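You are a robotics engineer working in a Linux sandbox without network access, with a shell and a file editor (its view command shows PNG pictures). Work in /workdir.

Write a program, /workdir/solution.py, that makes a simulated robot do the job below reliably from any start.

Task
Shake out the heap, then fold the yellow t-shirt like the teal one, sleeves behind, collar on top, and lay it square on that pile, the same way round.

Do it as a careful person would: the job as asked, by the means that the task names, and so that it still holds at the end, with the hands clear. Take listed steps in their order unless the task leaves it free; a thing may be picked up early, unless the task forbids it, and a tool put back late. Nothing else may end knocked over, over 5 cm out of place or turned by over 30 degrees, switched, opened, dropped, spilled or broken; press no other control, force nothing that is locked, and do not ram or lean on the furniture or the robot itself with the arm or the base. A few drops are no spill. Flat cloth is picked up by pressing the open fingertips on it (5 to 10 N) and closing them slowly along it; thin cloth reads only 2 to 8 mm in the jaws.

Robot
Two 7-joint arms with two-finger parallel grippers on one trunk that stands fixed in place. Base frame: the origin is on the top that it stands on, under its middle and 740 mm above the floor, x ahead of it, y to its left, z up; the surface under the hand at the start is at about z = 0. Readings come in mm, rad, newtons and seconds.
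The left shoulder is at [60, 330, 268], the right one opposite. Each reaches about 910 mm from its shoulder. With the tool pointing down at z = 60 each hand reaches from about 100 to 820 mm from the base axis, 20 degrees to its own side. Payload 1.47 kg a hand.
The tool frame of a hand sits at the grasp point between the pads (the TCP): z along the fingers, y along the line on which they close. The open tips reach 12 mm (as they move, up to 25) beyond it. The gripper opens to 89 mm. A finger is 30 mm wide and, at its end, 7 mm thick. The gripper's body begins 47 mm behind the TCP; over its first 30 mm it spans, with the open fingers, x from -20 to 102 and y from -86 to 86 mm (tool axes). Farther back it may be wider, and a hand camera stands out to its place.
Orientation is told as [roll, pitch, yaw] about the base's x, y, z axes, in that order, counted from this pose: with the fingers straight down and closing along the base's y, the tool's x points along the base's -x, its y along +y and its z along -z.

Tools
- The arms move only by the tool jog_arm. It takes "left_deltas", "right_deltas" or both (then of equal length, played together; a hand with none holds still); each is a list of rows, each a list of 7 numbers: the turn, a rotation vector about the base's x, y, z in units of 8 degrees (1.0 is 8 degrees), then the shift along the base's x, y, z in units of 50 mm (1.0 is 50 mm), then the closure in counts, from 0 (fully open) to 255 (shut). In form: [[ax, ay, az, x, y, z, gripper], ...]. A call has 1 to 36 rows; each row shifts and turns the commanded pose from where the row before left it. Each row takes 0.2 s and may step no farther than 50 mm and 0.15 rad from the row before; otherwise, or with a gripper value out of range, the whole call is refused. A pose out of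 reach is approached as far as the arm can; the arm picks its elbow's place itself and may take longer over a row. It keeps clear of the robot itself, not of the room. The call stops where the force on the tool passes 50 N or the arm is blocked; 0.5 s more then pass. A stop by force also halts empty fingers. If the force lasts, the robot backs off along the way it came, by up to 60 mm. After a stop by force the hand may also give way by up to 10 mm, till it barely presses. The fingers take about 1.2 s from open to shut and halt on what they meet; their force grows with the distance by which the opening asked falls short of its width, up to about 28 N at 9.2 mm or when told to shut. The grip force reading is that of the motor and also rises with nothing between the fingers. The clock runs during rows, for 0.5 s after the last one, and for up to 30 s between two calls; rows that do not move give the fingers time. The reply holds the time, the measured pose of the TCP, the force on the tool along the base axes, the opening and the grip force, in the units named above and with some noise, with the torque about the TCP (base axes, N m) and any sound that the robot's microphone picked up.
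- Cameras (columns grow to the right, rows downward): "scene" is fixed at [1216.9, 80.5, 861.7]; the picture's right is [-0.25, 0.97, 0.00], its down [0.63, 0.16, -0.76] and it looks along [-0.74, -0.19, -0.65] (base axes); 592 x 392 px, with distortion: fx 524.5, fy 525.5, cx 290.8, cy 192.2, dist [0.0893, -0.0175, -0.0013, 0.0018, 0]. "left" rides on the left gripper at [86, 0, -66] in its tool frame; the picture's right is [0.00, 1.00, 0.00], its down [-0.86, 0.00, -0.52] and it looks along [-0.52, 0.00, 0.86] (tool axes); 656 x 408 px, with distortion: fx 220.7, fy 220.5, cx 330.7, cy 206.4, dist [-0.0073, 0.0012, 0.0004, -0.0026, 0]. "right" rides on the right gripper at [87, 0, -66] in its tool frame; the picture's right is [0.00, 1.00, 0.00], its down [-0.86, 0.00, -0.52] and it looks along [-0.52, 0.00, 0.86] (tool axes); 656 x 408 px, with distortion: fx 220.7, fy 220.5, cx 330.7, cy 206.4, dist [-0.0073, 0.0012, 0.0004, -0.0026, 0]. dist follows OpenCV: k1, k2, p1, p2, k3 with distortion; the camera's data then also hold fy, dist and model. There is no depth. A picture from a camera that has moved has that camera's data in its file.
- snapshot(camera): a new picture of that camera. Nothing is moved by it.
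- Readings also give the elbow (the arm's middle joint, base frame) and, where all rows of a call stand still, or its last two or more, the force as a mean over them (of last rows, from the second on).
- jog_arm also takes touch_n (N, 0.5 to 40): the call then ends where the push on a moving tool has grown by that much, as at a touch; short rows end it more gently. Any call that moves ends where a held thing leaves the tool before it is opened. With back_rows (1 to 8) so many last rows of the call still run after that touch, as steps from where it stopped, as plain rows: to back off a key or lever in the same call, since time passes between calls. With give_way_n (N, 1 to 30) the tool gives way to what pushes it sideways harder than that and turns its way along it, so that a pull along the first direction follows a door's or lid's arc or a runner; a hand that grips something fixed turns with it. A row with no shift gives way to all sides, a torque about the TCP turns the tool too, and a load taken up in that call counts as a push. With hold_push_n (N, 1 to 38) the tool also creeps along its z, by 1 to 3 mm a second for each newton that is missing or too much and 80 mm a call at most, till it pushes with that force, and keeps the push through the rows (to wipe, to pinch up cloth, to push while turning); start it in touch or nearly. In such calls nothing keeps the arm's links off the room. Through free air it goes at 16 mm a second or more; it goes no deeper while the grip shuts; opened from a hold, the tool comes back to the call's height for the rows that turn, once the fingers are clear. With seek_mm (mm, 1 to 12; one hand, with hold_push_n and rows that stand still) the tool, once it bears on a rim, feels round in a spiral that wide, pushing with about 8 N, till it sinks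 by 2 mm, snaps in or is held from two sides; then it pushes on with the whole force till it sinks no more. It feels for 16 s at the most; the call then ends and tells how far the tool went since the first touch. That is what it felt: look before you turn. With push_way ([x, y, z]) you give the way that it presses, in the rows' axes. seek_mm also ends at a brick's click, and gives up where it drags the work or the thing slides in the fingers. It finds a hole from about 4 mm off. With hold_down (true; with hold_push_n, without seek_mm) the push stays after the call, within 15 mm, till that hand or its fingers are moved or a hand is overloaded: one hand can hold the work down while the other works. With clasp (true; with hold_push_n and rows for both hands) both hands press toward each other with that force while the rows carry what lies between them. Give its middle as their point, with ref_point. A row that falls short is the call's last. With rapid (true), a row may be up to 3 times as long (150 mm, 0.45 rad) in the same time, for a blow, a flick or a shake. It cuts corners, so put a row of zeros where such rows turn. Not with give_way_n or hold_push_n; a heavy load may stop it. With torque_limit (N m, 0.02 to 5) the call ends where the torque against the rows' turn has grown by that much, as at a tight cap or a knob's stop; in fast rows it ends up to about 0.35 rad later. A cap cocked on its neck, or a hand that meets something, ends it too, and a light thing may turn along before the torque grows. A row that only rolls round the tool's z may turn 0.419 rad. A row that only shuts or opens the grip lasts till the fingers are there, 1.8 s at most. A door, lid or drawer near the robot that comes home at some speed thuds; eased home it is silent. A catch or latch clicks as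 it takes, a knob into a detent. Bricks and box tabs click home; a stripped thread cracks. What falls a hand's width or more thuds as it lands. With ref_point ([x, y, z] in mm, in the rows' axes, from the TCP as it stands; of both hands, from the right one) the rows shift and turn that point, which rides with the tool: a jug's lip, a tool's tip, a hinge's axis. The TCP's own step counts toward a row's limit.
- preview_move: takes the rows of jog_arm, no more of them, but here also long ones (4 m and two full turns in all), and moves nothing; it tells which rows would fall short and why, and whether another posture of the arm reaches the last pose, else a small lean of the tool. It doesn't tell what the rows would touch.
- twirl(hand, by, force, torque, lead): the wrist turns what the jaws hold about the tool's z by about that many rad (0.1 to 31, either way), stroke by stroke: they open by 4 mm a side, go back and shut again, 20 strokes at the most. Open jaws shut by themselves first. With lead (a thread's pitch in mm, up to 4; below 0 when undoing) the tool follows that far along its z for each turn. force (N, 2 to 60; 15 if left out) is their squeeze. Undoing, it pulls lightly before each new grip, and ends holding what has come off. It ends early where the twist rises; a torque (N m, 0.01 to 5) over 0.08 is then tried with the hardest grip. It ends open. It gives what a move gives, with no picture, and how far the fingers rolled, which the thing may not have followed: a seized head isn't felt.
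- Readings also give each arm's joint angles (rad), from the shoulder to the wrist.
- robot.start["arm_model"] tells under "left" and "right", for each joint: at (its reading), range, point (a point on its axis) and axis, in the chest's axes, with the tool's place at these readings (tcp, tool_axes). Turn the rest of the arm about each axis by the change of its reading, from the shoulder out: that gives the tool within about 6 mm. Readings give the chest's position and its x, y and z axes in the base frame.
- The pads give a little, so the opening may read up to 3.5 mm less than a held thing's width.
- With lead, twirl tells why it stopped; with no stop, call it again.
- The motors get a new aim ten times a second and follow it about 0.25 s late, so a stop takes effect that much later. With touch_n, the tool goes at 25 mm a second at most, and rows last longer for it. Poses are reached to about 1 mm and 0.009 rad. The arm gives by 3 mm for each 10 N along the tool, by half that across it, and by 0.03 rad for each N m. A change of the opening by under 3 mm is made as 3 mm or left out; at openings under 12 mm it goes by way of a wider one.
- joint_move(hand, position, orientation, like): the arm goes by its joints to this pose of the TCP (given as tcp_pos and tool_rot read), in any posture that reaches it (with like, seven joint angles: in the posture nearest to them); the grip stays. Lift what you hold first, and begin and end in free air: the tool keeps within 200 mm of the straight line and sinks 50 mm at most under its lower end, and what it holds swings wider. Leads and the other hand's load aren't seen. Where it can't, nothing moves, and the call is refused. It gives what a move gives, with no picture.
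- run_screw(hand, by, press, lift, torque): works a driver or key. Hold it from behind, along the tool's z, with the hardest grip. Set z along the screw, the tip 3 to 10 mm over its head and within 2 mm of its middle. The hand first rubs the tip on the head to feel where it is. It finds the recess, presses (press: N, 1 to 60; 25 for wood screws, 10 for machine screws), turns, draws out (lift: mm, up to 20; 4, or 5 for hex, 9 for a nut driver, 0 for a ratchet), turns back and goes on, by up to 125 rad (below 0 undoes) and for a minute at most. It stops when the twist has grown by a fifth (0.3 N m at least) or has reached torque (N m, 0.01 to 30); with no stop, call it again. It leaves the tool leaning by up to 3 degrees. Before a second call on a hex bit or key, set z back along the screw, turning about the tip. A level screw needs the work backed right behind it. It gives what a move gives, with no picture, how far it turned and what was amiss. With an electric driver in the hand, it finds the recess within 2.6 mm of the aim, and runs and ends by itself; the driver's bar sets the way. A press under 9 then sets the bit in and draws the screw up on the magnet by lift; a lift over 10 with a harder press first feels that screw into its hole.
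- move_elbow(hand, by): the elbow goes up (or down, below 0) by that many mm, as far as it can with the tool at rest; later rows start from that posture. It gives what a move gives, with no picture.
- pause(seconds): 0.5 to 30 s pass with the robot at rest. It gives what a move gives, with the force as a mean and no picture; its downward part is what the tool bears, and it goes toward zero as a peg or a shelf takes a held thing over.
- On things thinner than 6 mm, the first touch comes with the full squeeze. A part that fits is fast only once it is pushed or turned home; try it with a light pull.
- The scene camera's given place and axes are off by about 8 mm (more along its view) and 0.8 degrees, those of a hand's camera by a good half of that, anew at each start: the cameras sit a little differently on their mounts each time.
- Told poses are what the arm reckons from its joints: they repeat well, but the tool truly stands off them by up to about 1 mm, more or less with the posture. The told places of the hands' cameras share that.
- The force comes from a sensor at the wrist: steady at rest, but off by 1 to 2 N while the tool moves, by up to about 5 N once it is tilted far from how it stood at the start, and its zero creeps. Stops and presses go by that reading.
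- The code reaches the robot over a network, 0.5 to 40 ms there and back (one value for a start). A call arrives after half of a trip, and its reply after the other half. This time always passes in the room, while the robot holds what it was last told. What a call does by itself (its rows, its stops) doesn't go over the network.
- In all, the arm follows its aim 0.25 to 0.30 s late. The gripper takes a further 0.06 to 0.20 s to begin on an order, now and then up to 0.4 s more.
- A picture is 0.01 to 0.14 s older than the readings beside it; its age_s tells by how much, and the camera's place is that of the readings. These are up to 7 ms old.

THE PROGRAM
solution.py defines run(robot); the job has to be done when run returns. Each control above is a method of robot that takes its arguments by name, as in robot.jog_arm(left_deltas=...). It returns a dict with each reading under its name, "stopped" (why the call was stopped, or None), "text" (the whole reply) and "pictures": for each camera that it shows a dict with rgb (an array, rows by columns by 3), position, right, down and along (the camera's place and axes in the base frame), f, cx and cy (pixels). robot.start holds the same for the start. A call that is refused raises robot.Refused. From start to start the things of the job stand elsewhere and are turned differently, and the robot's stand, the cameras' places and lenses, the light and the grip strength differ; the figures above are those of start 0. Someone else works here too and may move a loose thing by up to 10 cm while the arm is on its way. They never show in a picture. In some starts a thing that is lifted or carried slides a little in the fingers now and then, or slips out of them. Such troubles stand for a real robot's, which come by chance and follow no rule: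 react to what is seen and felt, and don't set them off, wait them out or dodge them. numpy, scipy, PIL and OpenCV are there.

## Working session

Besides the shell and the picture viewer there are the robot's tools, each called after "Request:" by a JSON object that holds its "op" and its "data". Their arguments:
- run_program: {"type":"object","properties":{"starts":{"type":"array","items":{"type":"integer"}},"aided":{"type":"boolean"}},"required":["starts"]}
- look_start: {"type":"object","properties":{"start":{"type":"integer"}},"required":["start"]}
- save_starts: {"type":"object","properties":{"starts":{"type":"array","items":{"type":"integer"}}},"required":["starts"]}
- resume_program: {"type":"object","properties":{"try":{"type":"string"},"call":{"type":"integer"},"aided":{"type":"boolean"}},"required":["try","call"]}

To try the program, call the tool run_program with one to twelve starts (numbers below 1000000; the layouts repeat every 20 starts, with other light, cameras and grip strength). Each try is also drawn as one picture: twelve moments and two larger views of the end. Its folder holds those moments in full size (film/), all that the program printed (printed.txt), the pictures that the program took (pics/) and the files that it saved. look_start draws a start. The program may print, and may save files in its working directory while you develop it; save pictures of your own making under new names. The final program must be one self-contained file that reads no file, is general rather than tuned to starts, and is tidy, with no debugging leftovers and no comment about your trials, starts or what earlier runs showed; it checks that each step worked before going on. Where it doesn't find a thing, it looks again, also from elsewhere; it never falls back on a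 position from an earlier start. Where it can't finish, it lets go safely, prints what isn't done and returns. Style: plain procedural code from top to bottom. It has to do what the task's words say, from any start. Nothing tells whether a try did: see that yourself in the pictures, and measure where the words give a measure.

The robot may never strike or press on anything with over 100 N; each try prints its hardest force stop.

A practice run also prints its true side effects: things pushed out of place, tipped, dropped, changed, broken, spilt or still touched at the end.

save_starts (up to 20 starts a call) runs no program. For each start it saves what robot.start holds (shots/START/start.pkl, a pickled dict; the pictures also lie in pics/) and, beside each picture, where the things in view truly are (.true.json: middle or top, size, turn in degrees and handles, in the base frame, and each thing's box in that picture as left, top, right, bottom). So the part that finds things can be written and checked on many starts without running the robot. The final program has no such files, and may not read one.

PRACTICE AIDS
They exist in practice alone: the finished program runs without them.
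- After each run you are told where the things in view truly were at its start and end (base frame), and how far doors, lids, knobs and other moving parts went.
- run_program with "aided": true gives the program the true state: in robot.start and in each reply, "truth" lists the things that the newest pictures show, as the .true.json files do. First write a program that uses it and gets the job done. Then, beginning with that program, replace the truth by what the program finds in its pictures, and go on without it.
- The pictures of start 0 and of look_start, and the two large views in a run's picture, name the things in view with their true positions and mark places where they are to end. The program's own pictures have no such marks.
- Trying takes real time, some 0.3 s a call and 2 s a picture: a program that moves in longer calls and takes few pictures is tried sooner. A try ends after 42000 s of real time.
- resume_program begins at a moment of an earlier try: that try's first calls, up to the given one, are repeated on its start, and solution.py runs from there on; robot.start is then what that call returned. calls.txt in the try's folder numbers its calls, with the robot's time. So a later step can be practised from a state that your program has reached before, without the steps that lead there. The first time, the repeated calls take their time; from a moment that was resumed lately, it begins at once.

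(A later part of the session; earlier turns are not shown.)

```bash
cd /workdir; ls; ls dev runs; wc -l dev/*.py; cat dev/a_head.py dev/c_motion.py
```

```text
dev
pics
runs
shots
solution.py
start0
tmp
dev:
a_head.py
arms.py
b_vision.py
brief.py
build.sh
c_motion.py
d_task.py
e1.py
e2.py
e3.py
fits.py
kin.py
ld.py
lib0.py
lib1.py
mock.py
mont.py
vis0.py
y_var.py
z_dev.py

runs:
002_start0
003_start1
003_start12
003_start3
003_start6
004_start0
004_start1
004_start12
004_start13
004_start14
004_start15
004_start2
004_start3
004_start4
004_start6
004_start7
004_start8
005_start2
006_start0
006_start1
006_start4
006_start6
006_start7
006_start8
006_start9
007_start0
007_start1
007_start12
007_start13
007_start14
007_start16
007_start2
007_start3
007_start4
007_start6
007_start7
007_start8
   79 dev/a_head.py
   16 dev/arms.py
  174 dev/b_vision.py
   16 dev/brief.py
  219 dev/c_motion.py
  327 dev/d_task.py
   12 dev/e1.py
   81 dev/e2.py
   26 dev/e3.py
   18 dev/fits.py
   32 dev/kin.py
   19 dev/ld.py
   53 dev/lib0.py
   96 dev/lib1.py
   91 dev/mock.py
   25 dev/mont.py
   23 dev/vis0.py
    4 dev/y_var.py
   79 dev/z_dev.py
 1390 total
"""Shakes out the yellow t-shirt, folds it like the teal one and lays it on that pile.

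Lengths are in mm and angles in degrees, in the base frame.
"""
import itertools

import cv2
import numpy as np
from scipy import ndimage, optimize
from scipy.spatial.transform import Rotation

HANDS = ("left", "right")
SIDE = {"left": 1, "right": -1}
OTHER = {"left": "right", "right": "left"}
SHUT = 0.0
OPEN = 89.0
FINGER = 24.0  # from the TCP to the shut fingertips
WRIST_BACK, WRIST_ASIDE = 271.0, 76.0  # from the shut fingertips to the wrist's centre
UPPER_ARM, FOREARM, FOREARM_ASIDE = 298.0, 351.0, 70.0
SHORTEST, LONGEST = 155.0, 636.0  # from the shoulder to the wrist's centre
SHOULDER = {hand: np.array([60.0, 330.0 * SIDE[hand], 268.0]) for hand in HANDS}
LOOKOUT_JOINTS = [0.72, -0.45, 0.0, 1.85, 0.0, 1.75, -2.42]
# Balls (x, y, z, radius) that enclose a hand which points down, from its fingertips.
HAND_BALLS = np.array([(0, 0, 24, 30), (0, 50, 79, 38), (0, -50, 79, 38), (0, 0, 124, 58), (-80, 0, 99, 28),
                       (0, 0, 194, 50), (0, 0, 271, 55)], float)

# The flat shirt: u runs from the hem to the collar, v across it.
HALF_OUTLINE = np.array([(0, 157), (258, 157), (243, 196), (335, 240), (388, 140), (427, 55), (417, 0)], float)
OUTLINE = np.vstack([HALF_OUTLINE, HALF_OUTLINE[-2::-1] * (1, -1)])
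LENGTH = HALF_OUTLINE[:, 0].max()
HALF_WIDTH = HALF_OUTLINE[0, 1]
COLLAR_X = 225.0  # where the collar lies for folding
PILE_TOP = 42.0

# The map of the table top into which all pictures are drawn.
CELL = 2.0
MAP_X, MAP_Y = np.meshgrid(np.arange(70, 790, CELL), np.arange(-610, 610, CELL), indexing="ij")
MAP = np.stack([MAP_X, MAP_Y], -1)
SIMPLEX = np.array([(0, 0, 0), (20, 0, 0), (0, 20, 0), (0, 0, 4)], float)  # first steps in fitting a frame

VAR = {'shoulder': 135, 'press': True, 'opening': 32, 'end': -1, 'iron': 35}
now = {"robot": None, "reply": None, "yaw": {}, "jaws": {}}


class Trouble(Exception):
    """A step did not work; the caller lets go and looks again."""


# ---------------------------------------------------------------- plane geometry

def unit(v):
    return np.asarray(v, float) / max(np.linalg.norm(v), 1e-9)


def angle_of(v):
    return float(np.degrees(np.arctan2(v[1], v[0])))


def toward(angle):
    return np.array([np.cos(np.radians(angle)), np.sin(np.radians(angle))])


def wrap(angle):
    return (angle + 180) % 360 - 180


def axes(frame):
    """The u and v axes of a frame (x, y, angle), as rows."""
    return np.array([toward(frame[2]), toward(frame[2] + 90)])


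def to_table(frame, uv):
    return np.asarray(uv, float) @ axes(frame) + frame[:2]


def to_frame(frame, xy):
    return (np.asarray(xy, float) - frame[:2]) @ axes(frame).T




# ---------------------------------------------------------------- the arms
# A pose is (x, y, z of the shut fingertips, yaw, lean toward x, lean toward y).
# A way gives a pose for one hand or for both.

def rotation(pose):
    return Rotation.from_rotvec(np.radians([pose[5], -pose[4], 0])) * Rotation.from_rotvec([0, 0, np.radians(pose[3])])


def pointing(lean):
    tilt = np.radians(np.linalg.norm(lean))
    return np.r_[unit(lean) * np.sin(tilt), -np.cos(tilt)]


def pose_of(hand):
    turn = Rotation.from_euler("xyz", now["reply"][hand + "_tool_rot"])
    fingers = turn.apply([0, 0, -1])
    lean = unit(fingers[:2]) * np.degrees(np.arctan2(np.linalg.norm(fingers[:2]), -fingers[2]))
    yaw = np.degrees((rotation([0, 0, 0, 0, *lean]).inv() * turn).as_rotvec()[2])
    yaw = now["yaw"][hand] + wrap(yaw - now["yaw"][hand])
    return np.r_[now["reply"][hand + "_tcp_pos"] + FINGER * fingers, yaw, lean]


def wrist_at(hand, tip, lean):
    fingers, outward = pointing(lean), np.r_[tip[:2] - SHOULDER[hand][:2], 0]
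    return tip - WRIST_BACK * fingers - WRIST_ASIDE * unit(outward - (outward @ fingers) * fingers)


def pose(hand, xy, z, yaw=None, lean=(0, 0)):
    """A pose that leans as asked, or as little otherwise as the arm's reach allows."""
    tip = np.r_[xy, z]
    outward = unit(tip[:2] - SHOULDER[hand][:2])

    def strain(extra):
        span = np.linalg.norm(wrist_at(hand, tip, lean + extra * outward) - SHOULDER[hand])
        return max(span - LONGEST, SHORTEST - span, 0) + 0.1 * abs(extra)

    return np.r_[tip, now["yaw"][hand] if yaw is None else yaw, lean + min(range(-40, 66), key=strain) * outward]


def shifted(hand, shift):
    return pose_of(hand) + np.r_[shift, 0, 0, 0]


def wrist_margin(hand, pose):
    """How far the last joint is from the nearer end of its range."""
    turned = SIDE[hand] * (pose[3] - angle_of(pose[:2] - SHOULDER[hand][:2]))
    return min(turned, 360 - turned)


def arm_balls(hand, pose):
    """Balls (x, y, z, radius) that enclose a hand and its arm, with the elbow up."""
    balls = HAND_BALLS.copy()
    balls[:, :3] = rotation(pose).apply(balls[:, :3]) + pose[:3]
    wrist, shoulder = wrist_at(hand, pose[:3], pose[4:]), SHOULDER[hand]
    line, span = unit(wrist - shoulder), np.linalg.norm(wrist - shoulder)
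    along = (span ** 2 + UPPER_ARM ** 2 - FOREARM ** 2) / (2 * span)
    elbow = shoulder + along * line + np.sqrt(max(UPPER_ARM ** 2 - along ** 2, 0)) * unit((0, 0, 1) - line[2] * line)
    forearm = unit(elbow - wrist)
    knee = elbow + FOREARM_ASIDE * unit(elbow - shoulder - ((elbow - shoulder) @ forearm) * forearm)
    links = np.vstack([np.linspace(wrist, knee, 8), np.linspace(elbow, shoulder, 6)])
    return np.vstack([balls, np.c_[links, np.full(len(links), 50)]])


def clearance(ways):
    """The least gap between the two arms along some ways."""
    current = {hand: ways[0][hand] if hand in ways[0] else pose_of(hand) for hand in HANDS}
    least = np.inf
    for way in ways:
        goal = {**current, **way}
        for part in np.linspace(0, 1, 9):
            a, b = (arm_balls(hand, current[hand] + part * (goal[hand] - current[hand])) for hand in HANDS)
            least = min(least, (np.linalg.norm(a[:, None, :3] - b[:, :3], axis=2) - a[:, None, 3] - b[:, 3]).min())
        current = goal
    return least


def with_yaws(ways):
    """The same ways with each hand turned by the half turns that suit the wrists and keep the arms apart."""
    choices = []
    for halves in itertools.product(range(-3, 4), repeat=len(ways[0])):
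        extra = {hand: np.array([0, 0, 0, 180 * n, 0, 0]) for hand, n in zip(ways[0], halves)}
        turned = [{hand: way[hand] + extra[hand] for hand in way} for way in ways]
        if all(wrist_margin(hand, way[hand]) >= 14 for way in turned for hand in way):
            gap = clearance(turned)
            if gap > 5:
                choices.append((min(gap, 35) - sum(abs(p[3]) for p in turned[0].values()) / 100, turned))
    if not choices:
        raise Trouble("the hands have no room there")
    return max(choices, key=lambda choice: choice[0])[1]


def holds(hand):
    return now["jaws"][hand] == SHUT and now["reply"][hand + "_width"] > 1.0


def go(ways, jaws=None, step=45, **options):
    """Moves along some ways. jaws is one opening, or a list with one for each way."""
    hands = [hand for hand in HANDS if any(hand in way for way in ways)]
    carrying = [hand for hand in hands if holds(hand) and jaws is None]
    current = {hand: pose_of(hand) for hand in hands}
    rows, yaws = {hand: [] for hand in hands}, {hand: [] for hand in hands}
    for way, opening in zip(ways, jaws if isinstance(jaws, list) else [jaws] * len(ways)):
        goal = {**current, **way}
        count = int(np.ceil(max(max(np.linalg.norm(goal[hand][:3] - current[hand][:3]) / step,
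                                    np.linalg.norm(goal[hand][3:] - current[hand][3:]) / (20 if step > 50 else 7.5),
                                    0.5) for hand in hands)))
        for hand in hands:
            if opening is not None:
                now["jaws"][hand] = opening
            poses = np.linspace(current[hand], goal[hand], count + 1)
            for a, b in zip(poses, poses[1:]):
                turn = np.degrees((rotation(b) * rotation(a).inv()).as_rotvec())
                shift = b[:3] - a[:3] - FINGER * (pointing(b[4:]) - pointing(a[4:]))
                rows[hand].append([*(turn / 8).tolist(), *(shift / 50).tolist(),
                                   round(255 * (1 - now["jaws"][hand] / OPEN))])
                yaws[hand].append(b[3])
        current = goal
    if step > 50:
        options["rapid"] = True
    for first in range(0, len(rows[hands[0]]), 36):
        now["reply"] = now["robot"].jog_arm(**{hand + "_deltas": rows[hand][first:first + 36] for hand in hands},
                                            **options)
        for hand in hands:
            now["yaw"][hand] = yaws[hand][first:first + 36][-1]
            read_yaw(hand)
        if not all(holds(hand) for hand in carrying):
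            raise Trouble("the cloth slipped out of the fingers")
        if now["reply"]["stopped"]:
            if "touch_n" in options:
                return
            raise Trouble(now["reply"]["stopped"])
    if "hold_push_n" not in options and any(np.linalg.norm(pose_of(hand) - current[hand]) > 20 for hand in hands):
        raise Trouble("a hand fell short of its aim")


def read_yaw(hand):
    """Counts the yaw's whole turns from the last joint, which stands at 0 in the middle of the range."""
    here = pose_of(hand)
    guess = angle_of(here[:2] - SHOULDER[hand][:2]) + SIDE[hand] * (
        180 + np.degrees(now["reply"][hand + "_joint angles"][6]))
    now["yaw"][hand] = guess + wrap(here[3] - guess)


def travel(way, jaws=None):
    """Takes empty hands to a way: together, or one after the other if they would come near."""
    start = {hand: pose_of(hand) for hand in HANDS}
    orders = [[way]] + [[{hand: way[hand]}, way] for hand in way if len(way) == 2]
    gaps = [min(clearance([start] + order), 60) - 8 * len(order) for order in orders]
    go(orders[int(np.argmax(gaps))], jaws, step=100)


def picture(hand):
    return now["robot"].snapshot(camera=hand)["pictures"][hand]


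def lookout(hand):
    return pose(hand, (290, 130 * SIDE[hand]), 426, 0)


def parked(hand):
    return pose(hand, (290, 330 * SIDE[hand]), 330, 60 * SIDE[hand])


def straighten_arms():
    """Puts each arm at its lookout with the elbow up, from where all of the table is in reach."""
    for hand in ("right", "left"):
        if np.abs(np.subtract(now["reply"][hand + "_joint angles"], LOOKOUT_JOINTS)).max() > 0.45:
            try:
                now["reply"] = now["robot"].joint_move(hand=hand, position=[290, 130 * SIDE[hand], 450],
                                                       orientation=[0, 0, 0], like=LOOKOUT_JOINTS)
            except now["robot"].Refused:
                continue
            read_yaw(hand)


def survey():
    try:
        travel({hand: lookout(hand) for hand in HANDS}, OPEN)
    except Trouble:
        pass
    straighten_arms()
    return [picture(hand) for hand in HANDS]


def pinch(way, view, opening, steady=None):
    """Pinches up the cloth at a way on the table, after a close look that it still lies there.

    steady gives for each hand the direction of the finger that stays put while the other sweeps up to it.
    """
    sweep = {hand: np.r_[steady[hand] if steady else (0, 0), 0, 0, 0, 0] / 2 for hand in way}
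    way = {hand: way[hand] - opening * sweep[hand] for hand in way}
    travel({hand: way[hand] + (0, 0, 55, 0, 0, 0) for hand in way}, opening)
    for hand in way:
        way[hand][:2] += drift(view, see_shirt([picture(hand)], view["z"]), way[hand][:2]) / 2
    go([way], step=35)
    widths = [opening] * 4 + list(np.arange(opening - 9, 9, -9)) + [5, 5, SHUT]
    go([{hand: pose_of(hand) + (opening - width) * sweep[hand] for hand in way} for width in widths], widths,
       hold_push_n=6)
    if not all(holds(hand) for hand in way):
        raise Trouble("the fingers closed on nothing")
    for hand in way:
        if now["reply"][hand + "_grip_force"] < 12:
            go([{hand: pose_of(hand)}] * 2, [now["reply"][hand + "_width"], SHUT])


def release(away, opening=36, stroke=0, press=False):
    """Opens the fingers so that only the one on the side away moves, strokes on that way and lifts the hands."""
    widths = list(np.linspace(0, opening, 4)[1:])
    go([{hand: shifted(hand, (*(away[hand] * width / 2), 0)) for hand in away} for width in widths], widths,
       **({"hold_push_n": 2} if press else {}))
    ends = {hand: shifted(hand, (*(away[hand] * stroke), 3)) for hand in away}
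    go([ends, {hand: pose(hand, ends[hand][:2], ends[hand][2] + 70) for hand in away}])


def shake(hands):
    up, down = ({hand: shifted(hand, (0, 0, z)) for hand in hands} for z in (0, -90))
    go([down, down, up, up] * 2, step=140)
```

```bash
cd /workdir; cat dev/d_task.py dev/y_var.py dev/z_dev.py dev/build.sh
```

```text
# ---------------------------------------------------------------- shaking out

def look(z=5.0):
    """A view of the whole shirt; if it isn't in sight, the hands look again from farther out."""
    cams = survey()
    view = see_shirt(cams, z)
    if area(view["mask"]) < 8000:
        travel({hand: pose(hand, (430, 300 * SIDE[hand]), 425, 30 * SIDE[hand]) for hand in HANDS})
        view = see_shirt(cams + [picture(hand) for hand in HANDS], z)
    if area(view["mask"]) < 8000:
        raise Trouble("the yellow shirt is not in sight")
    return view


def free_lane(view):
    """The y at which the spread shirt keeps clearest of the other things."""
    taken = ndimage.binary_dilation(view["others"], iterations=12)
    return min(range(-80, 121, 5),
               key=lambda y: area(taken & drawn(to_table((COLLAR_X + LENGTH, y, 180), OUTLINE))) + 10 * abs(y - 10))


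def drag_out(hand):
    """Lifts the shirt in one hand, shakes it and lays it out lengthwise. Gives the end that was held."""
    side = SIDE[hand]
    end = np.array([280, 170 * side])
    travel({OTHER[hand]: parked(OTHER[hand])}, OPEN)
    go([{hand: pose(hand, pose_of(hand)[:2], max(pose_of(hand)[2], 170))},
        {hand: pose(hand, (610, -130 * side), 470, 60 * side)}], step=70)
    shake([hand])
    go([{hand: pose(hand, end + (90, -80 * side), 90)}, {hand: pose(hand, end, 25)}])
    release({hand: np.zeros(2)})
    return end


def lift_heap():
    """Takes the top of the heap in the nearer hand and drags the shirt out."""
    view = look(40.0)
    for _ in range(3):
        spot = MAP[view["mask"]][np.argmax(ndimage.distance_transform_edt(view["mask"])[view["mask"]])]
        hand = "left" if spot[1] > -60 else "right"
        travel({hand: pose(hand, spot, 170, 20 * SIDE[hand]), OTHER[hand]: parked(OTHER[hand])}, 45)
        view = see_shirt([picture(hand)], 40.0)
        if view["mask"][np.linalg.norm(MAP - spot, axis=2) < 25].all():
            break
        if area(view["mask"]) < 8000:
            view = look(40.0)
    for z in (48, 22):
        go([{hand: pose(hand, spot, z)}], 45)
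        go([{hand: pose_of(hand)}], SHUT)
        if holds(hand):
            return drag_out(hand)
    pinch({hand: pose(hand, spot, 8, 20 * SIDE[hand])}, look(), 50)
    return drag_out(hand)


def pair(middle, z, across, gap):
    """Both hands on a line and closing along it. across points from the right hand to the left."""
    return {hand: pose(hand, middle + SIDE[hand] * gap / 2 * toward(across), z, across - 90) for hand in HANDS}


def plan_spread(spots, start, end):
    """The ways from two spots (left hand first) up to the start of a lay and down to its end, or None."""
    start, end = np.array(start, float), np.array(end, float)
    across, gap = 90 + wrap(angle_of(spots[0] - spots[1]) - 90), np.linalg.norm(spots[0] - spots[1])
    middle, goal = (spots[0] + spots[1]) / 2, wrap(angle_of(end - start) - 90)
    if abs(across - 90) > 112 or gap < 200:
        return None
    held_gap = min(gap - 10, 420)
    lift = [pair(middle + part * (start - middle), 110 + np.sqrt(part) * (start_height(start, end) - 110),
                 across + part * (goal - across), gap + min(4 * part + 0.2, 1) * (held_gap - gap))
            for part in np.linspace(0, 1, 5)]
    try:
        return with_yaws([pair(middle, 8, across, gap)] + lift + [pair(end, 10, goal, held_gap)])
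    except Trouble:
        return None


def start_height(start, end):
    return 425


def spread(view, ways, flat):
    """Takes the shirt up along a plan, stretches and shakes it and lays it down. Gives where the hands let go.

    flat says that the cloth between the hands lies taut, so that the inner fingers must not move on it.
    """
    inward = {hand: unit(ways[0][OTHER[hand]][:2] - ways[0][hand][:2]) for hand in HANDS}
    pinch(ways[0], view, 34 if flat else 45, inward if flat else None)
    go(ways[1:-1])
    top, end = ways[-2], ways[-1]
    outward = {hand: unit(top[hand][:2] - top[OTHER[hand]][:2]) for hand in HANDS}
    go([{hand: pose(hand, top[hand][:2] + (35 if flat else 150) * outward[hand], top[hand][2]) for hand in HANDS}],
       step=5, touch_n=2.2)
    wider = {hand: ((pose_of(hand) - top[hand])[:2] @ outward[hand] - 5) * outward[hand] for hand in HANDS}
    go([{hand: pose(hand, top[hand][:2] + wider[hand], top[hand][2]) for hand in HANDS}])
    shake(HANDS)
    way_out = unit(end["left"][:2] - top["left"][:2])
    go([{hand: pose(hand, end[hand][:2] + wider[hand] - back * way_out, z) for hand in HANDS}
        for back, z in ((110, 85), (20, 25), (0, 10))], step=40)
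    release(outward, 36, 0, flat and VAR["press"])
    return [end[hand][:2] + wider[hand] for hand in HANDS]


def spread_by_next_tip(view, ends, proven):
    """Spreads the shirt from the tip that sticks out farthest and one of the ends last held.

    Gives the ends now held, the new tip first. Only the first proven ends are known to be corners.
    """
    mask, lane = view["mask"], free_lane(view)
    points = MAP[mask]
    line, length = unit(ends[-1] - ends[0]), np.linalg.norm(ends[-1] - ends[0])
    along = np.clip((points - ends[0]) @ line, 0, length)
    score = np.linalg.norm(points - ends[0] - along[:, None] * line, axis=1) + 0.2 * abs(along - length / 2)
    tip = inside(mask, points[score > score.max() - 3].mean(0), 24)
    kept = []
    for end in ends:
        nearest = points[np.argmin(np.linalg.norm(points - end, axis=1))]
        kept.append(inside(mask, extreme(mask, end - points.mean(0), nearest, 70), 24))
    for other in sorted(kept[:proven], key=lambda spot: np.linalg.norm(spot - tip)) + kept[proven:]:
        for order in ((1, -1) if tip[1] > other[1] else (-1, 1)):
            ways = plan_spread([tip, other][::order], (690, lane), (280, lane))
            if ways:
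                return spread(view, ways, False)[::order]
    hand = "left" if tip[1] > 0 else "right"
    travel({OTHER[hand]: parked(OTHER[hand])})
    pinch(with_yaws([{hand: pose(hand, tip, 8, angle_of(tip - points.mean(0)) + 90)}])[0], view, 45)
    return [drag_out(hand)]


def spread_by_hem(view, frame):
    """Spreads the shirt from its hem, which brings out its shoulders; face up, if the hands can take it so."""
    mask, lane = view["mask"], free_lane(view)
    corners = [extreme(mask, (-1, side) @ axes(frame), to_table(frame, (0, side * HALF_WIDTH)), 150)
               for side in ((1, -1) if face_up(view) else (-1, 1))]
    inward = unit(corners[1] - corners[0])
    spots = [inside(mask, corners[0], 32) + 18 * inward, inside(mask, corners[1], 32) - 18 * inward]
    for order in (1, -1):
        ways = plan_spread(spots[::order], (690, lane), (250, lane))
        if ways:
            return spread(view, ways, True)
    raise Trouble("the hands have no room at the hem")


def spread_by_shoulders(view, frame):
    """Spreads the shirt from its shoulders, face down with the collar to the robot.

    If the hands would have to cross for that, it is laid sideways, from where they can change places.
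    """
    lane, v = free_lane(view), VAR["shoulder"]
    u = top_edge(v + 17) - 19
    spots = [to_table(frame, (u, side * v)) for side in ((1, -1) if face_up(view) else (-1, 1))]
    ways = (plan_spread(spots, (700, lane), (COLLAR_X + LENGTH - u, lane))
            or plan_spread(spots[::-1], (395, -290), (395, 90)))
    if not ways:
        raise Trouble("the hands have no room at the shoulders")
    spread(view, ways, True)


def face_up(view):
    return area(view["print"]) > 300


def shake_out():
    """Gets the shirt to lie open and face down, with its collar to the robot. Gives that view and its frame."""
    ends, proven, near_misses, failed = [], 0, 0, False
    for _ in range(16):
        view = look()
        frame, fit = fit_outline(view["mask"], OUTLINE)
        by_shoulders, miss = fit_shoulders(view["mask"], frame)
        placed = not face_up(view) and abs(wrap(frame[2] - 180)) < 12 and abs(frame[0] - LENGTH - COLLAR_X) < 40
        if placed and miss < 6.5 and fit > 0.89 - 0.03 * near_misses:
            return view, frame
        try:
            if fit > 0.7 and not failed:
                if miss < 6.5:
                    spread_by_shoulders(view, by_shoulders)
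                else:
                    spread_by_hem(view, frame)
                ends, near_misses = [], near_misses + placed
            elif ends:
                ends = spread_by_next_tip(view, ends, max(proven, 1))
                proven = min(proven + 1, len(ends))
            else:
                ends, proven = [lift_heap()], 0
            failed = False
        except Trouble as trouble:
            print("Trying again:", trouble)
            ends, proven, failed = let_go(), 0, "no room" in str(trouble)
    raise Trouble("the shirt does not lie open")


# ---------------------------------------------------------------- folding

def fold_over(view, spots, line_point, inward, opening, end_lean):
    """Pinches the cloth at a spot for each hand and folds it over a line, in the direction inward."""
    ways = []
    for turn in np.radians([0, 25, 55, 90, 125, 155, 180]):
        way = {}
        for hand, spot in spots.items():
            radius = (line_point - spot) @ inward
            way[hand] = pose(hand, spot + (radius - 2) * (1 - np.cos(turn)) * inward,
                             8 + 10 * turn / np.pi + (0.65 * radius + 8) * np.sin(turn), angle_of(inward) + 90,
                             -end_lean * min(1.3 * turn, 1) * inward)
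        ways.append(way)
    ways = with_yaws(ways)
    pinch(ways[0], view, opening, {hand: inward for hand in spots})
    go(ways[1:], step=30)
    release({hand: inward for hand in spots}, 30, VAR["iron"])


def fold_side(view, frame, side, line):
    """Folds a side of the shirt, with its sleeve, onto the back along v = side * line."""
    mask, opening = view["mask"], VAR["opening"]
    sleeve = extreme(mask, (0.3, side) @ axes(frame), to_table(frame, (310, side * 220)), 120)
    corner = extreme(mask, (-1, side) @ axes(frame), to_table(frame, (0, side * HALF_WIDTH)), 80)
    inward = -side * axes(frame)[1]
    far_hand = "left" if inward[1] < 0 else "right"
    spots = {far_hand: corner + 22 * axes(frame)[0] + (opening + 5) * inward,
             OTHER[far_hand]: inside(mask, sleeve, 22) + (opening - 8) * inward}
    fold_over(view, spots, to_table(frame, (0, side * line)), inward, opening, 25)


def fold_hem(view, frame, length):
    """Folds the hem up to the collar, so that the folded shirt has the given length."""
    uv = to_frame(frame, MAP[view["mask"]])
    top = np.percentile(uv[:, 0], 99.8)
    low, high = np.median(spans(view["mask"], frame, np.arange(20, 61, 10)), axis=0)
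    half_gap = max((high - low) / 2 - 22, 68)
    spots = {}
    for hand in HANDS:
        v = (low + high) / 2 - SIDE[hand] * half_gap
        spots[hand] = to_table(frame, (uv[abs(uv[:, 1] - v) < 15, 0].min() + 36, v))
    fold_over(view, spots, to_table(frame, (top - length + 4, 0)), axes(frame)[0], 36, 10)


def fold(view, frame, pile):
    """Folds both sides in and the hem up, to the size of the pile's shirts."""
    width, length = pile["width"] + 10, pile["length"] + 14
    fold_side(view, frame, -1, width / 2)
    view = look()
    fold_side(view, frame, 1, width / 2)
    view = look(10.0)
    fold_hem(view, frame, length)


# ---------------------------------------------------------------- stacking

def find_pile():
    """The teal shirt, from a look straight at it; it is sought from the lookouts first."""
    pile = see_pile(survey())
    if pile is None:
        raise Trouble("the teal shirt is not in sight")
    spot = pile["frame"][:2] - (40, 0)
    travel({"right": pose("right", spot, 300, -30)})
    return see_pile([picture("right")]) or pile


def see_bundle(view, heading):
    """The folded shirt, with its frame turned to the collar, whose rough direction is known."""
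    bundle = bundle_frame(view["mask"], view["print"] & False)
    frame = bundle["frame"]
    frame[2] += 180 * (abs(wrap(frame[2] - heading)) > 90)
    return bundle


def stack(heading):
    """Takes the folded shirt by its fold, turns it face up and lays it on the pile."""
    pile = find_pile()
    view = look(15.0)
    bundle = see_bundle(view, heading)
    frame, goal, end = bundle["frame"], pile["frame"], VAR["end"]
    bite = 32 if end < 0 else 42
    hang, held = bundle["length"] - bite, end * (bundle["length"] / 2 - bite)
    spot, inward = to_table(frame, (held, 0)), -end * toward(frame[2])
    yaw = frame[2] + 90
    turned = yaw + wrap(goal[2] - frame[2]) - 180

    def over_pile(behind, z):
        return {"right": pose("right", to_table(goal, (held - end * behind, 0)), PILE_TOP + z, turned)}

    travel({"left": parked("left")})
    ways = with_yaws([{"right": pose("right", spot, 14, yaw)},
                      {"right": pose("right", spot + 40 * inward, 130, yaw)},
                      {"right": pose("right", spot + 110 * inward, hang + 90, yaw)},
                      over_pile(hang + 50, hang + 60), over_pile(hang + 50, hang - 15),
                      over_pile(hang - 10, hang - 35), over_pile(45, 50), over_pile(0, 16)])
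    pinch(ways[0], view, 50, {"right": inward})
    go(ways[1:4])
    go(ways[4:], step=30)
    release({"right": end * toward(goal[2])}, 45, 10)
    find_pile_done(pile)


def find_pile_done(pile):
    travel({"right": pose("right", pile["frame"][:2] - (40, 0), 300, -30)}, OPEN)
    see_shirt([picture("right")], 60.0)


def let_go():
    """Lays out on the table whatever is still held and opens both hands. Gives the end that was held, if any."""
    holding = [hand for hand in HANDS if holds(hand)]
    for keeper in holding[:1] + [None]:
        try:
            release({hand: np.zeros(2) for hand in HANDS if hand != keeper})
            return [drag_out(keeper)] if keeper else []
        except Trouble:
            continue
    return []


def run(robot):
    now.update(robot=robot, reply=robot.start, yaw={hand: 0.0 for hand in HANDS}, jaws={hand: OPEN for hand in HANDS})
    straighten_arms()
    for _ in range(3):
        try:
            pile = see_pile(survey())
            view, frame = shake_out()
            fold(view, frame, pile)
            stack(frame[2])
            survey()
            return
        except Trouble as trouble:
            print("Starting over:", trouble)
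            let_go()
    print("Not done: the yellow shirt does not lie folded on the pile.")
def variant(n):
    D['limit'] = 290
    k = [0, 1, 2, 3, 4, 6, 7, 8, 12, 13, 14, 16].index(n)
    VAR.update(shoulder=(135, 115)[k % 2], press=(True, False)[k // 2 % 2], opening=(32, 23)[k // 4 % 2 if k < 8 else (k + k // 2) % 2], end=(-1, 1)[k % 3 == 2], iron=(35, 5)[(k + k // 2 + k // 4) % 2])


# ================================================================ development hooks
import os, re, pickle, time, sys, traceback
D = {'calls': 0, 'n': 0, 't0': time.time(), 'truth': None, 'limit': 1e9}
def log(*a):
    with open('log.txt', 'a') as f: f.write(' '.join(map(str, a)) + '\n')
def start_no(): return int(re.search(r'start(\d+)', os.getcwd()).group(1))
class TimeUp(Exception): pass
def _chain():
    f = sys._getframe(); names = []
    while f:
        n = f.f_code.co_name
        if n in _NAMES and n not in ('go', 'run', 'picture'): names.append(n)
        f = f.f_back
    return '.'.join(names[::-1][-3:])
def _keep_truth(r):
    for t in r.get('truth') or []:
        if 'yellow' in t['name']: D['truth'] = t
def _short(v):
    if isinstance(v, np.ndarray): return np.round(v, 1).tolist() if v.size < 30 else '#'
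    if isinstance(v, dict): return {k: _short(x) for k, x in v.items() if k not in ('cams', 'mask', 'print', 'seen', 'others')}
    if isinstance(v, (list, tuple)): return [_short(x) for x in v]
    if isinstance(v, (float, np.floating)): return round(float(v), 3)
    return v
class Proxy:
    def __init__(s, robot): s.robot = robot; s.start = robot.start; s.Refused = robot.Refused
    def __getattr__(s, name):
        def call(**kw):
            if now['reply'] and now['reply']['time_s'] > D['limit']: raise TimeUp()
            r = getattr(s.robot, name)(**kw); D['calls'] += 1; _keep_truth(r); tag = _chain()
            if name == 'snapshot':
                c = kw['camera']; p = r['pictures'][c]; D['n'] += 1
                m = {k: (np.array(p[k]) if k in ('position', 'right', 'down', 'along', 'dist') else p[k]) for k in p}
                m['rgb'] = cv2.imencode('.png', np.array(p['rgb']))[1]; m['truth'] = r.get('truth'); m['tag'] = tag; m['call'] = D['calls']; m['t'] = now['reply']['time_s']
                pickle.dump(m, open(f"s{D['n']:03d}_{tag.split('.')[-1]}_{c}.pkl", 'wb'))
                t = D['truth']
                log(f"#{D['calls']} [{tag}] PIC s{D['n']:03d} {c}" + (f"\n    T {np.array(t['own_corners']).astype(int).tolist()} neck {t['neck']} open {t['lies_open']} top {t['top_z']}" if t and 'own_corners' in t else ''))
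                return r
            out = f"#{D['calls']} [{tag}] t={r['time_s']:.1f} real={time.time()-D['t0']:.0f} stop={(r['stopped'] or 'None')[:60]}"
            for h in HANDS:
                out += f"\n    {h[0]} {r[h+'_tcp_pos']} {np.degrees(r[h+'_tool_rot']).round(0)} F{r[h+'_contact_force']} w={r[h+'_width']} g={r[h+'_grip_force']} q={r[h+'_joint angles']}"
            for l in r['text'].split('\n'):
                if l and not re.match(r'(time_s|left_|right_|chest|truth|left joints allow|right joints allow|stopped in row \d+ \(\w+ hand\): the force on the tool changed)', l): out += '\n    TEXT ' + l
            log(out); return r
        return call
_NAMES = {k for k, v in list(globals().items()) if callable(v) and getattr(v, '__code__', None) is not None and not k.startswith('_')} - {'log', 'start_no'}
def _watch(name, args=False):
    f = globals()[name]
    def g(*a, **k):
        if args: log('    CALL', name, _short([x for x in a if not (isinstance(x, dict) and 'cams' in x)]))
        try: r = f(*a, **k)
        except Trouble as e: log('    TROUBLE in', name, e); raise
        if not args: log('    RET', name, _short(r))
        return r
    globals()[name] = g
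for _n in ('fit_outline', 'fit_shoulders', 'drift', 'free_lane', 'face_up', 'see_pile', 'see_bundle'): _watch(_n)
for _n in ('spread_by_shoulders', 'fold_over', 'lift_heap', 'drag_out', 'stack', 'let_go', 'spread_by_hem', 'spread_by_next_tip'): _watch(_n, True)
_shake = shake
def shake(hands):
    _shake(hands); now['robot'].snapshot(camera='scene')
_release = release
def release(hands, *a, **k):
    if re.search('fold|stack|shoulders', _chain()):
        for h in hands: now['robot'].snapshot(camera=h)
    if re.search('stack', _chain()): now['robot'].snapshot(camera='scene')
    _release(hands, *a, **k)
_go = go
def go(ways, jaws=None, step=45, **k):
    _go(ways, jaws, step, **k)
    if _chain() == 'stack' and step == 45:
        for c in ('scene', 'left', 'right'): now['robot'].snapshot(camera=c)
_run = run
def print(*a): log('    PRINT', *a)
def run(robot):
    variant(start_no()); log('VAR', VAR)
    try: _run(Proxy(robot))
    except TimeUp: log('    TIME UP')
    except Exception: log(traceback.format_exc()); sys.stdout.write(traceback.format_exc()[-300:])
#!/bin/sh
cd /workdir
if [ "$1" = final ]; then cat dev/a_head.py dev/b_vision.py dev/c_motion.py dev/d_task.py > solution.py
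else cat dev/a_head.py dev/b_vision.py dev/c_motion.py dev/d_task.py dev/z_dev.py dev/y_var.py > solution.py; fi
```

```bash
cd /workdir; cat dev/b_vision.py
```

```text
# ---------------------------------------------------------------- seeing

def project(cam, points):
    d = np.asarray(points, float) - cam["position"]
    depth = np.maximum(d @ cam["along"], 1e-3)
    x, y = d @ cam["right"] / depth, d @ cam["down"] / depth
    k1, k2, p1, p2, k3 = cam["dist"]
    r2 = np.minimum(x * x + y * y, 9.0)
    k = 1 + r2 * (k1 + r2 * (k2 + r2 * k3))
    u = x * k + 2 * p1 * x * y + p2 * (r2 + 2 * x * x)
    v = y * k + p1 * (r2 + 2 * y * y) + 2 * p2 * x * y
    return np.stack([cam["f"] * u + cam["cx"], cam["fy"] * v + cam["cy"]], -1)


def top_view(cams, z):
    """The pictures drawn on the map for things at height z, and where the map is seen at all."""
    points = np.dstack([MAP, np.full_like(MAP_X, z)])
    total, weights = np.zeros(points.shape, np.float32), np.zeros(MAP_X.shape, np.float32)
    for cam in cams:
        rgb = np.asarray(cam["rgb"]).astype(np.float32)
        soft = cv2.blur(rgb, (5, 5))
        fingers = (soft.max(2) < 85) & (np.ptp(soft, axis=2) < 0.2 * soft.max(2) + 4)
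        fingers[:int(cam["cy"])] = False
        clear = ~ndimage.binary_dilation(ndimage.binary_opening(fingers, iterations=2), iterations=5)
        uv = project(cam, points).astype(np.float32)
        weight = cv2.remap(clear.astype(np.float32), uv[..., 0], uv[..., 1], cv2.INTER_NEAREST)
        weight *= (300 / np.linalg.norm(points - cam["position"], axis=2)) ** 12
        total += weight[..., None] * cv2.remap(rgb, uv[..., 0], uv[..., 1], cv2.INTER_LINEAR,
                                               borderMode=cv2.BORDER_REPLICATE)
        weights += weight
    return total / np.maximum(weights, 1e-20)[..., None], weights > 0


def largest(mask):
    labels, count = ndimage.label(mask)
    return labels == 1 + np.argmax(np.bincount(labels.ravel())[1:]) if count else mask


def area(mask):
    return mask.sum() * CELL ** 2


def see_shirt(cams, z=5.0):
    """The yellow shirt's outline on the map, and its white print."""
    rgb, seen = top_view(cams, z)
    r, g, b = np.moveaxis(cv2.GaussianBlur(rgb, (0, 0), 0.6) + 1, 2, 0)
    warm = seen & (g / r > 0.62) & (g / r < 1.0) & (g > 25)
    wood = warm & (b / g > 0.62)
    wood_blue = np.median((b / g)[wood]) if wood.sum() > 500 else 0.75
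    yellow = largest(ndimage.binary_opening(warm & (b / g < 0.74 * wood_blue), iterations=2))
    mask = ndimage.binary_fill_holes(yellow)
    wood_cool = np.median((b / r)[wood]) if wood.sum() > 500 else 0.65
    white = mask & (b / r > 1.2 * wood_cool) & (g > 0.9 * np.median(g[yellow])) if mask.any() else mask
    others = ndimage.binary_opening(seen & (b > 1.3 * r), iterations=3)
    return {"mask": mask, "print": white, "others": others, "seen": seen, "z": z, "cams": cams}


def drift(view, close, spot):
    """How far the cloth round a spot lies, in a close view, from where an earlier view shows it."""
    window = close["seen"] & view["seen"] & (np.linalg.norm(MAP - spot, axis=2) < 80)
    rows, columns = np.nonzero(window)
    before = np.pad(view["mask"], 12)

    def mismatch(shift):
        return np.mean(before[rows + 12 - shift[0], columns + 12 - shift[1]] != close["mask"][window])

    if len(rows) < 500:
        return np.zeros(2)
    best = min(itertools.product(range(-12, 13), repeat=2), key=lambda s: mismatch(s) + 0.003 * np.hypot(*s))
    if mismatch(best) > 0.15:
        raise Trouble("the cloth is not where it was")
    return CELL * np.array(best)


def drawn(polygon):
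    """A polygon on the table as a mask on the map."""
    cells = (polygon - MAP[0, 0])[:, ::-1] / CELL
    return cv2.fillPoly(np.zeros(MAP_X.shape, np.uint8), [np.round(cells * 16).astype(np.int32)], 1, shift=4) > 0


def overlap(a, b):
    return (a & b).sum() / max((a | b).sum(), 1)


def fit_outline(mask, outline, angles=range(0, 360, 10)):
    """The frame in which an outline best covers a mask, and their overlap (0 to 1)."""
    middle = MAP[mask].mean(0)
    own = drawn(outline + (200, 0))
    own_middle, both = MAP[own].mean(0) - (200, 0), own.sum() + mask.sum()

    def misfit(frame):
        shared = (mask & drawn(to_table(frame, outline))).sum()
        return -shared / (both - shared)

    guesses = sorted((np.r_[middle - own_middle @ axes((0, 0, a)), a] for a in angles), key=misfit)
    seeds = [guesses[0]] + [g for g in guesses if abs(wrap(g[2] - guesses[0][2])) > 60][:1]
    fits = [optimize.minimize(misfit, seed, method="Nelder-Mead",
                              options={"initial_simplex": seed + SIMPLEX,
                                       "xatol": 0.5, "fatol": 2e-4}) for seed in seeds]
    best = min(fits, key=lambda fit: fit.fun)
    return best.x, -best.fun


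def top_edge(v):
    """The u of the flat shirt's top edge, along its shoulders and its collar."""
    return np.interp(np.abs(v), HALF_OUTLINE[:2:-1, 1], HALF_OUTLINE[:2:-1, 0])


def fit_shoulders(mask, frame):
    """The frame, near a given one, that suits the shoulders and the collar, and by how many mm they miss it."""
    depth = CELL * (ndimage.distance_transform_edt(mask) - ndimage.distance_transform_edt(~mask))
    v = np.arange(-155, 156, 5)
    edge = np.c_[top_edge(v) - LENGTH, v]

    def miss(neck):
        gaps = ndimage.map_coordinates(depth, ((to_table(neck, edge) - MAP[0, 0]) / CELL).T, order=1, cval=-50)
        return np.sqrt(np.mean(gaps ** 2))

    guess = np.r_[to_table(frame, (LENGTH, 0)), frame[2]]
    neck = optimize.minimize(lambda n: miss(n) + 0.03 * np.linalg.norm((n - guess) * (1, 1, 2)), guess,
                             method="Nelder-Mead", options={"initial_simplex": guess + SIMPLEX, "xatol": 0.2}).x
    return np.r_[to_table(neck, (-LENGTH, 0)), neck[2]], miss(neck)


def extreme(mask, direction, near, radius):
    """The point of a mask, within a radius of a place, that lies farthest in a direction."""
    points = MAP[mask]
    points = points[np.linalg.norm(points - near, axis=1) < radius]
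    if len(points) < 20:
        raise Trouble("the cloth is not where it was")
    reach = points @ unit(direction)
    return points[reach > reach.max() - 3].mean(0)


def inside(mask, tip, depth):
    """The place that lies some way into the cloth from one of its tips."""
    points = MAP[mask]
    return tip + depth * unit(points[np.linalg.norm(points - tip, axis=1) < 55].mean(0) - tip)


def spans(mask, frame, stations):
    """The least and the greatest v of a mask at some values of u."""
    uv = to_frame(frame, MAP[mask])
    cuts = [uv[abs(uv[:, 0] - u) < 5, 1] for u in stations]
    return np.array([(cut.min(), cut.max()) if len(cut) else (0, 0) for cut in cuts])


def see_pile(cams, z=40.0):
    """The teal shirt's frame (middle, direction of the collar), its length and its width."""
    rgb, seen = top_view(cams, z)
    r, g, b = np.moveaxis(cv2.GaussianBlur(rgb, (0, 0), 0.6) + 1, 2, 0)
    teal = largest(ndimage.binary_opening(seen & (r < 0.68 * g) & (b < 1.22 * g) & (b > 0.7 * g), iterations=2))
    mask = ndimage.binary_fill_holes(teal)
    if area(mask) < 25000:
        return None
    return bundle_frame(mask, mask & ~teal)


def bundle_frame(mask, star):
    """Frame, length and width of a folded shirt; its print lies toward the fold, away from the collar."""
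    points = MAP[mask]
    _, size, turn = cv2.minAreaRect(points.astype(np.float32))
    turn += 0 if size[0] > size[1] else 90
    if star.any() and (MAP[largest(star)].mean(0) - points.mean(0)) @ toward(turn) > 0:
        turn += 180
    frame = np.r_[points.mean(0), wrap(turn)]
    stations = np.arange(-70, 71, 10)
    frame[2] += np.degrees(np.polyfit(stations, spans(mask, frame, stations).mean(1), 1)[0])
    uv = to_frame(frame, points)
    low, high = np.percentile(uv, [0.3, 99.7], axis=0)
    frame[:2] = to_table(frame, (low + high) / 2)
    return {"frame": frame, "length": high[0] - low[0] + 2 * CELL, "width": high[1] - low[1] + CELL, "mask": mask}
```

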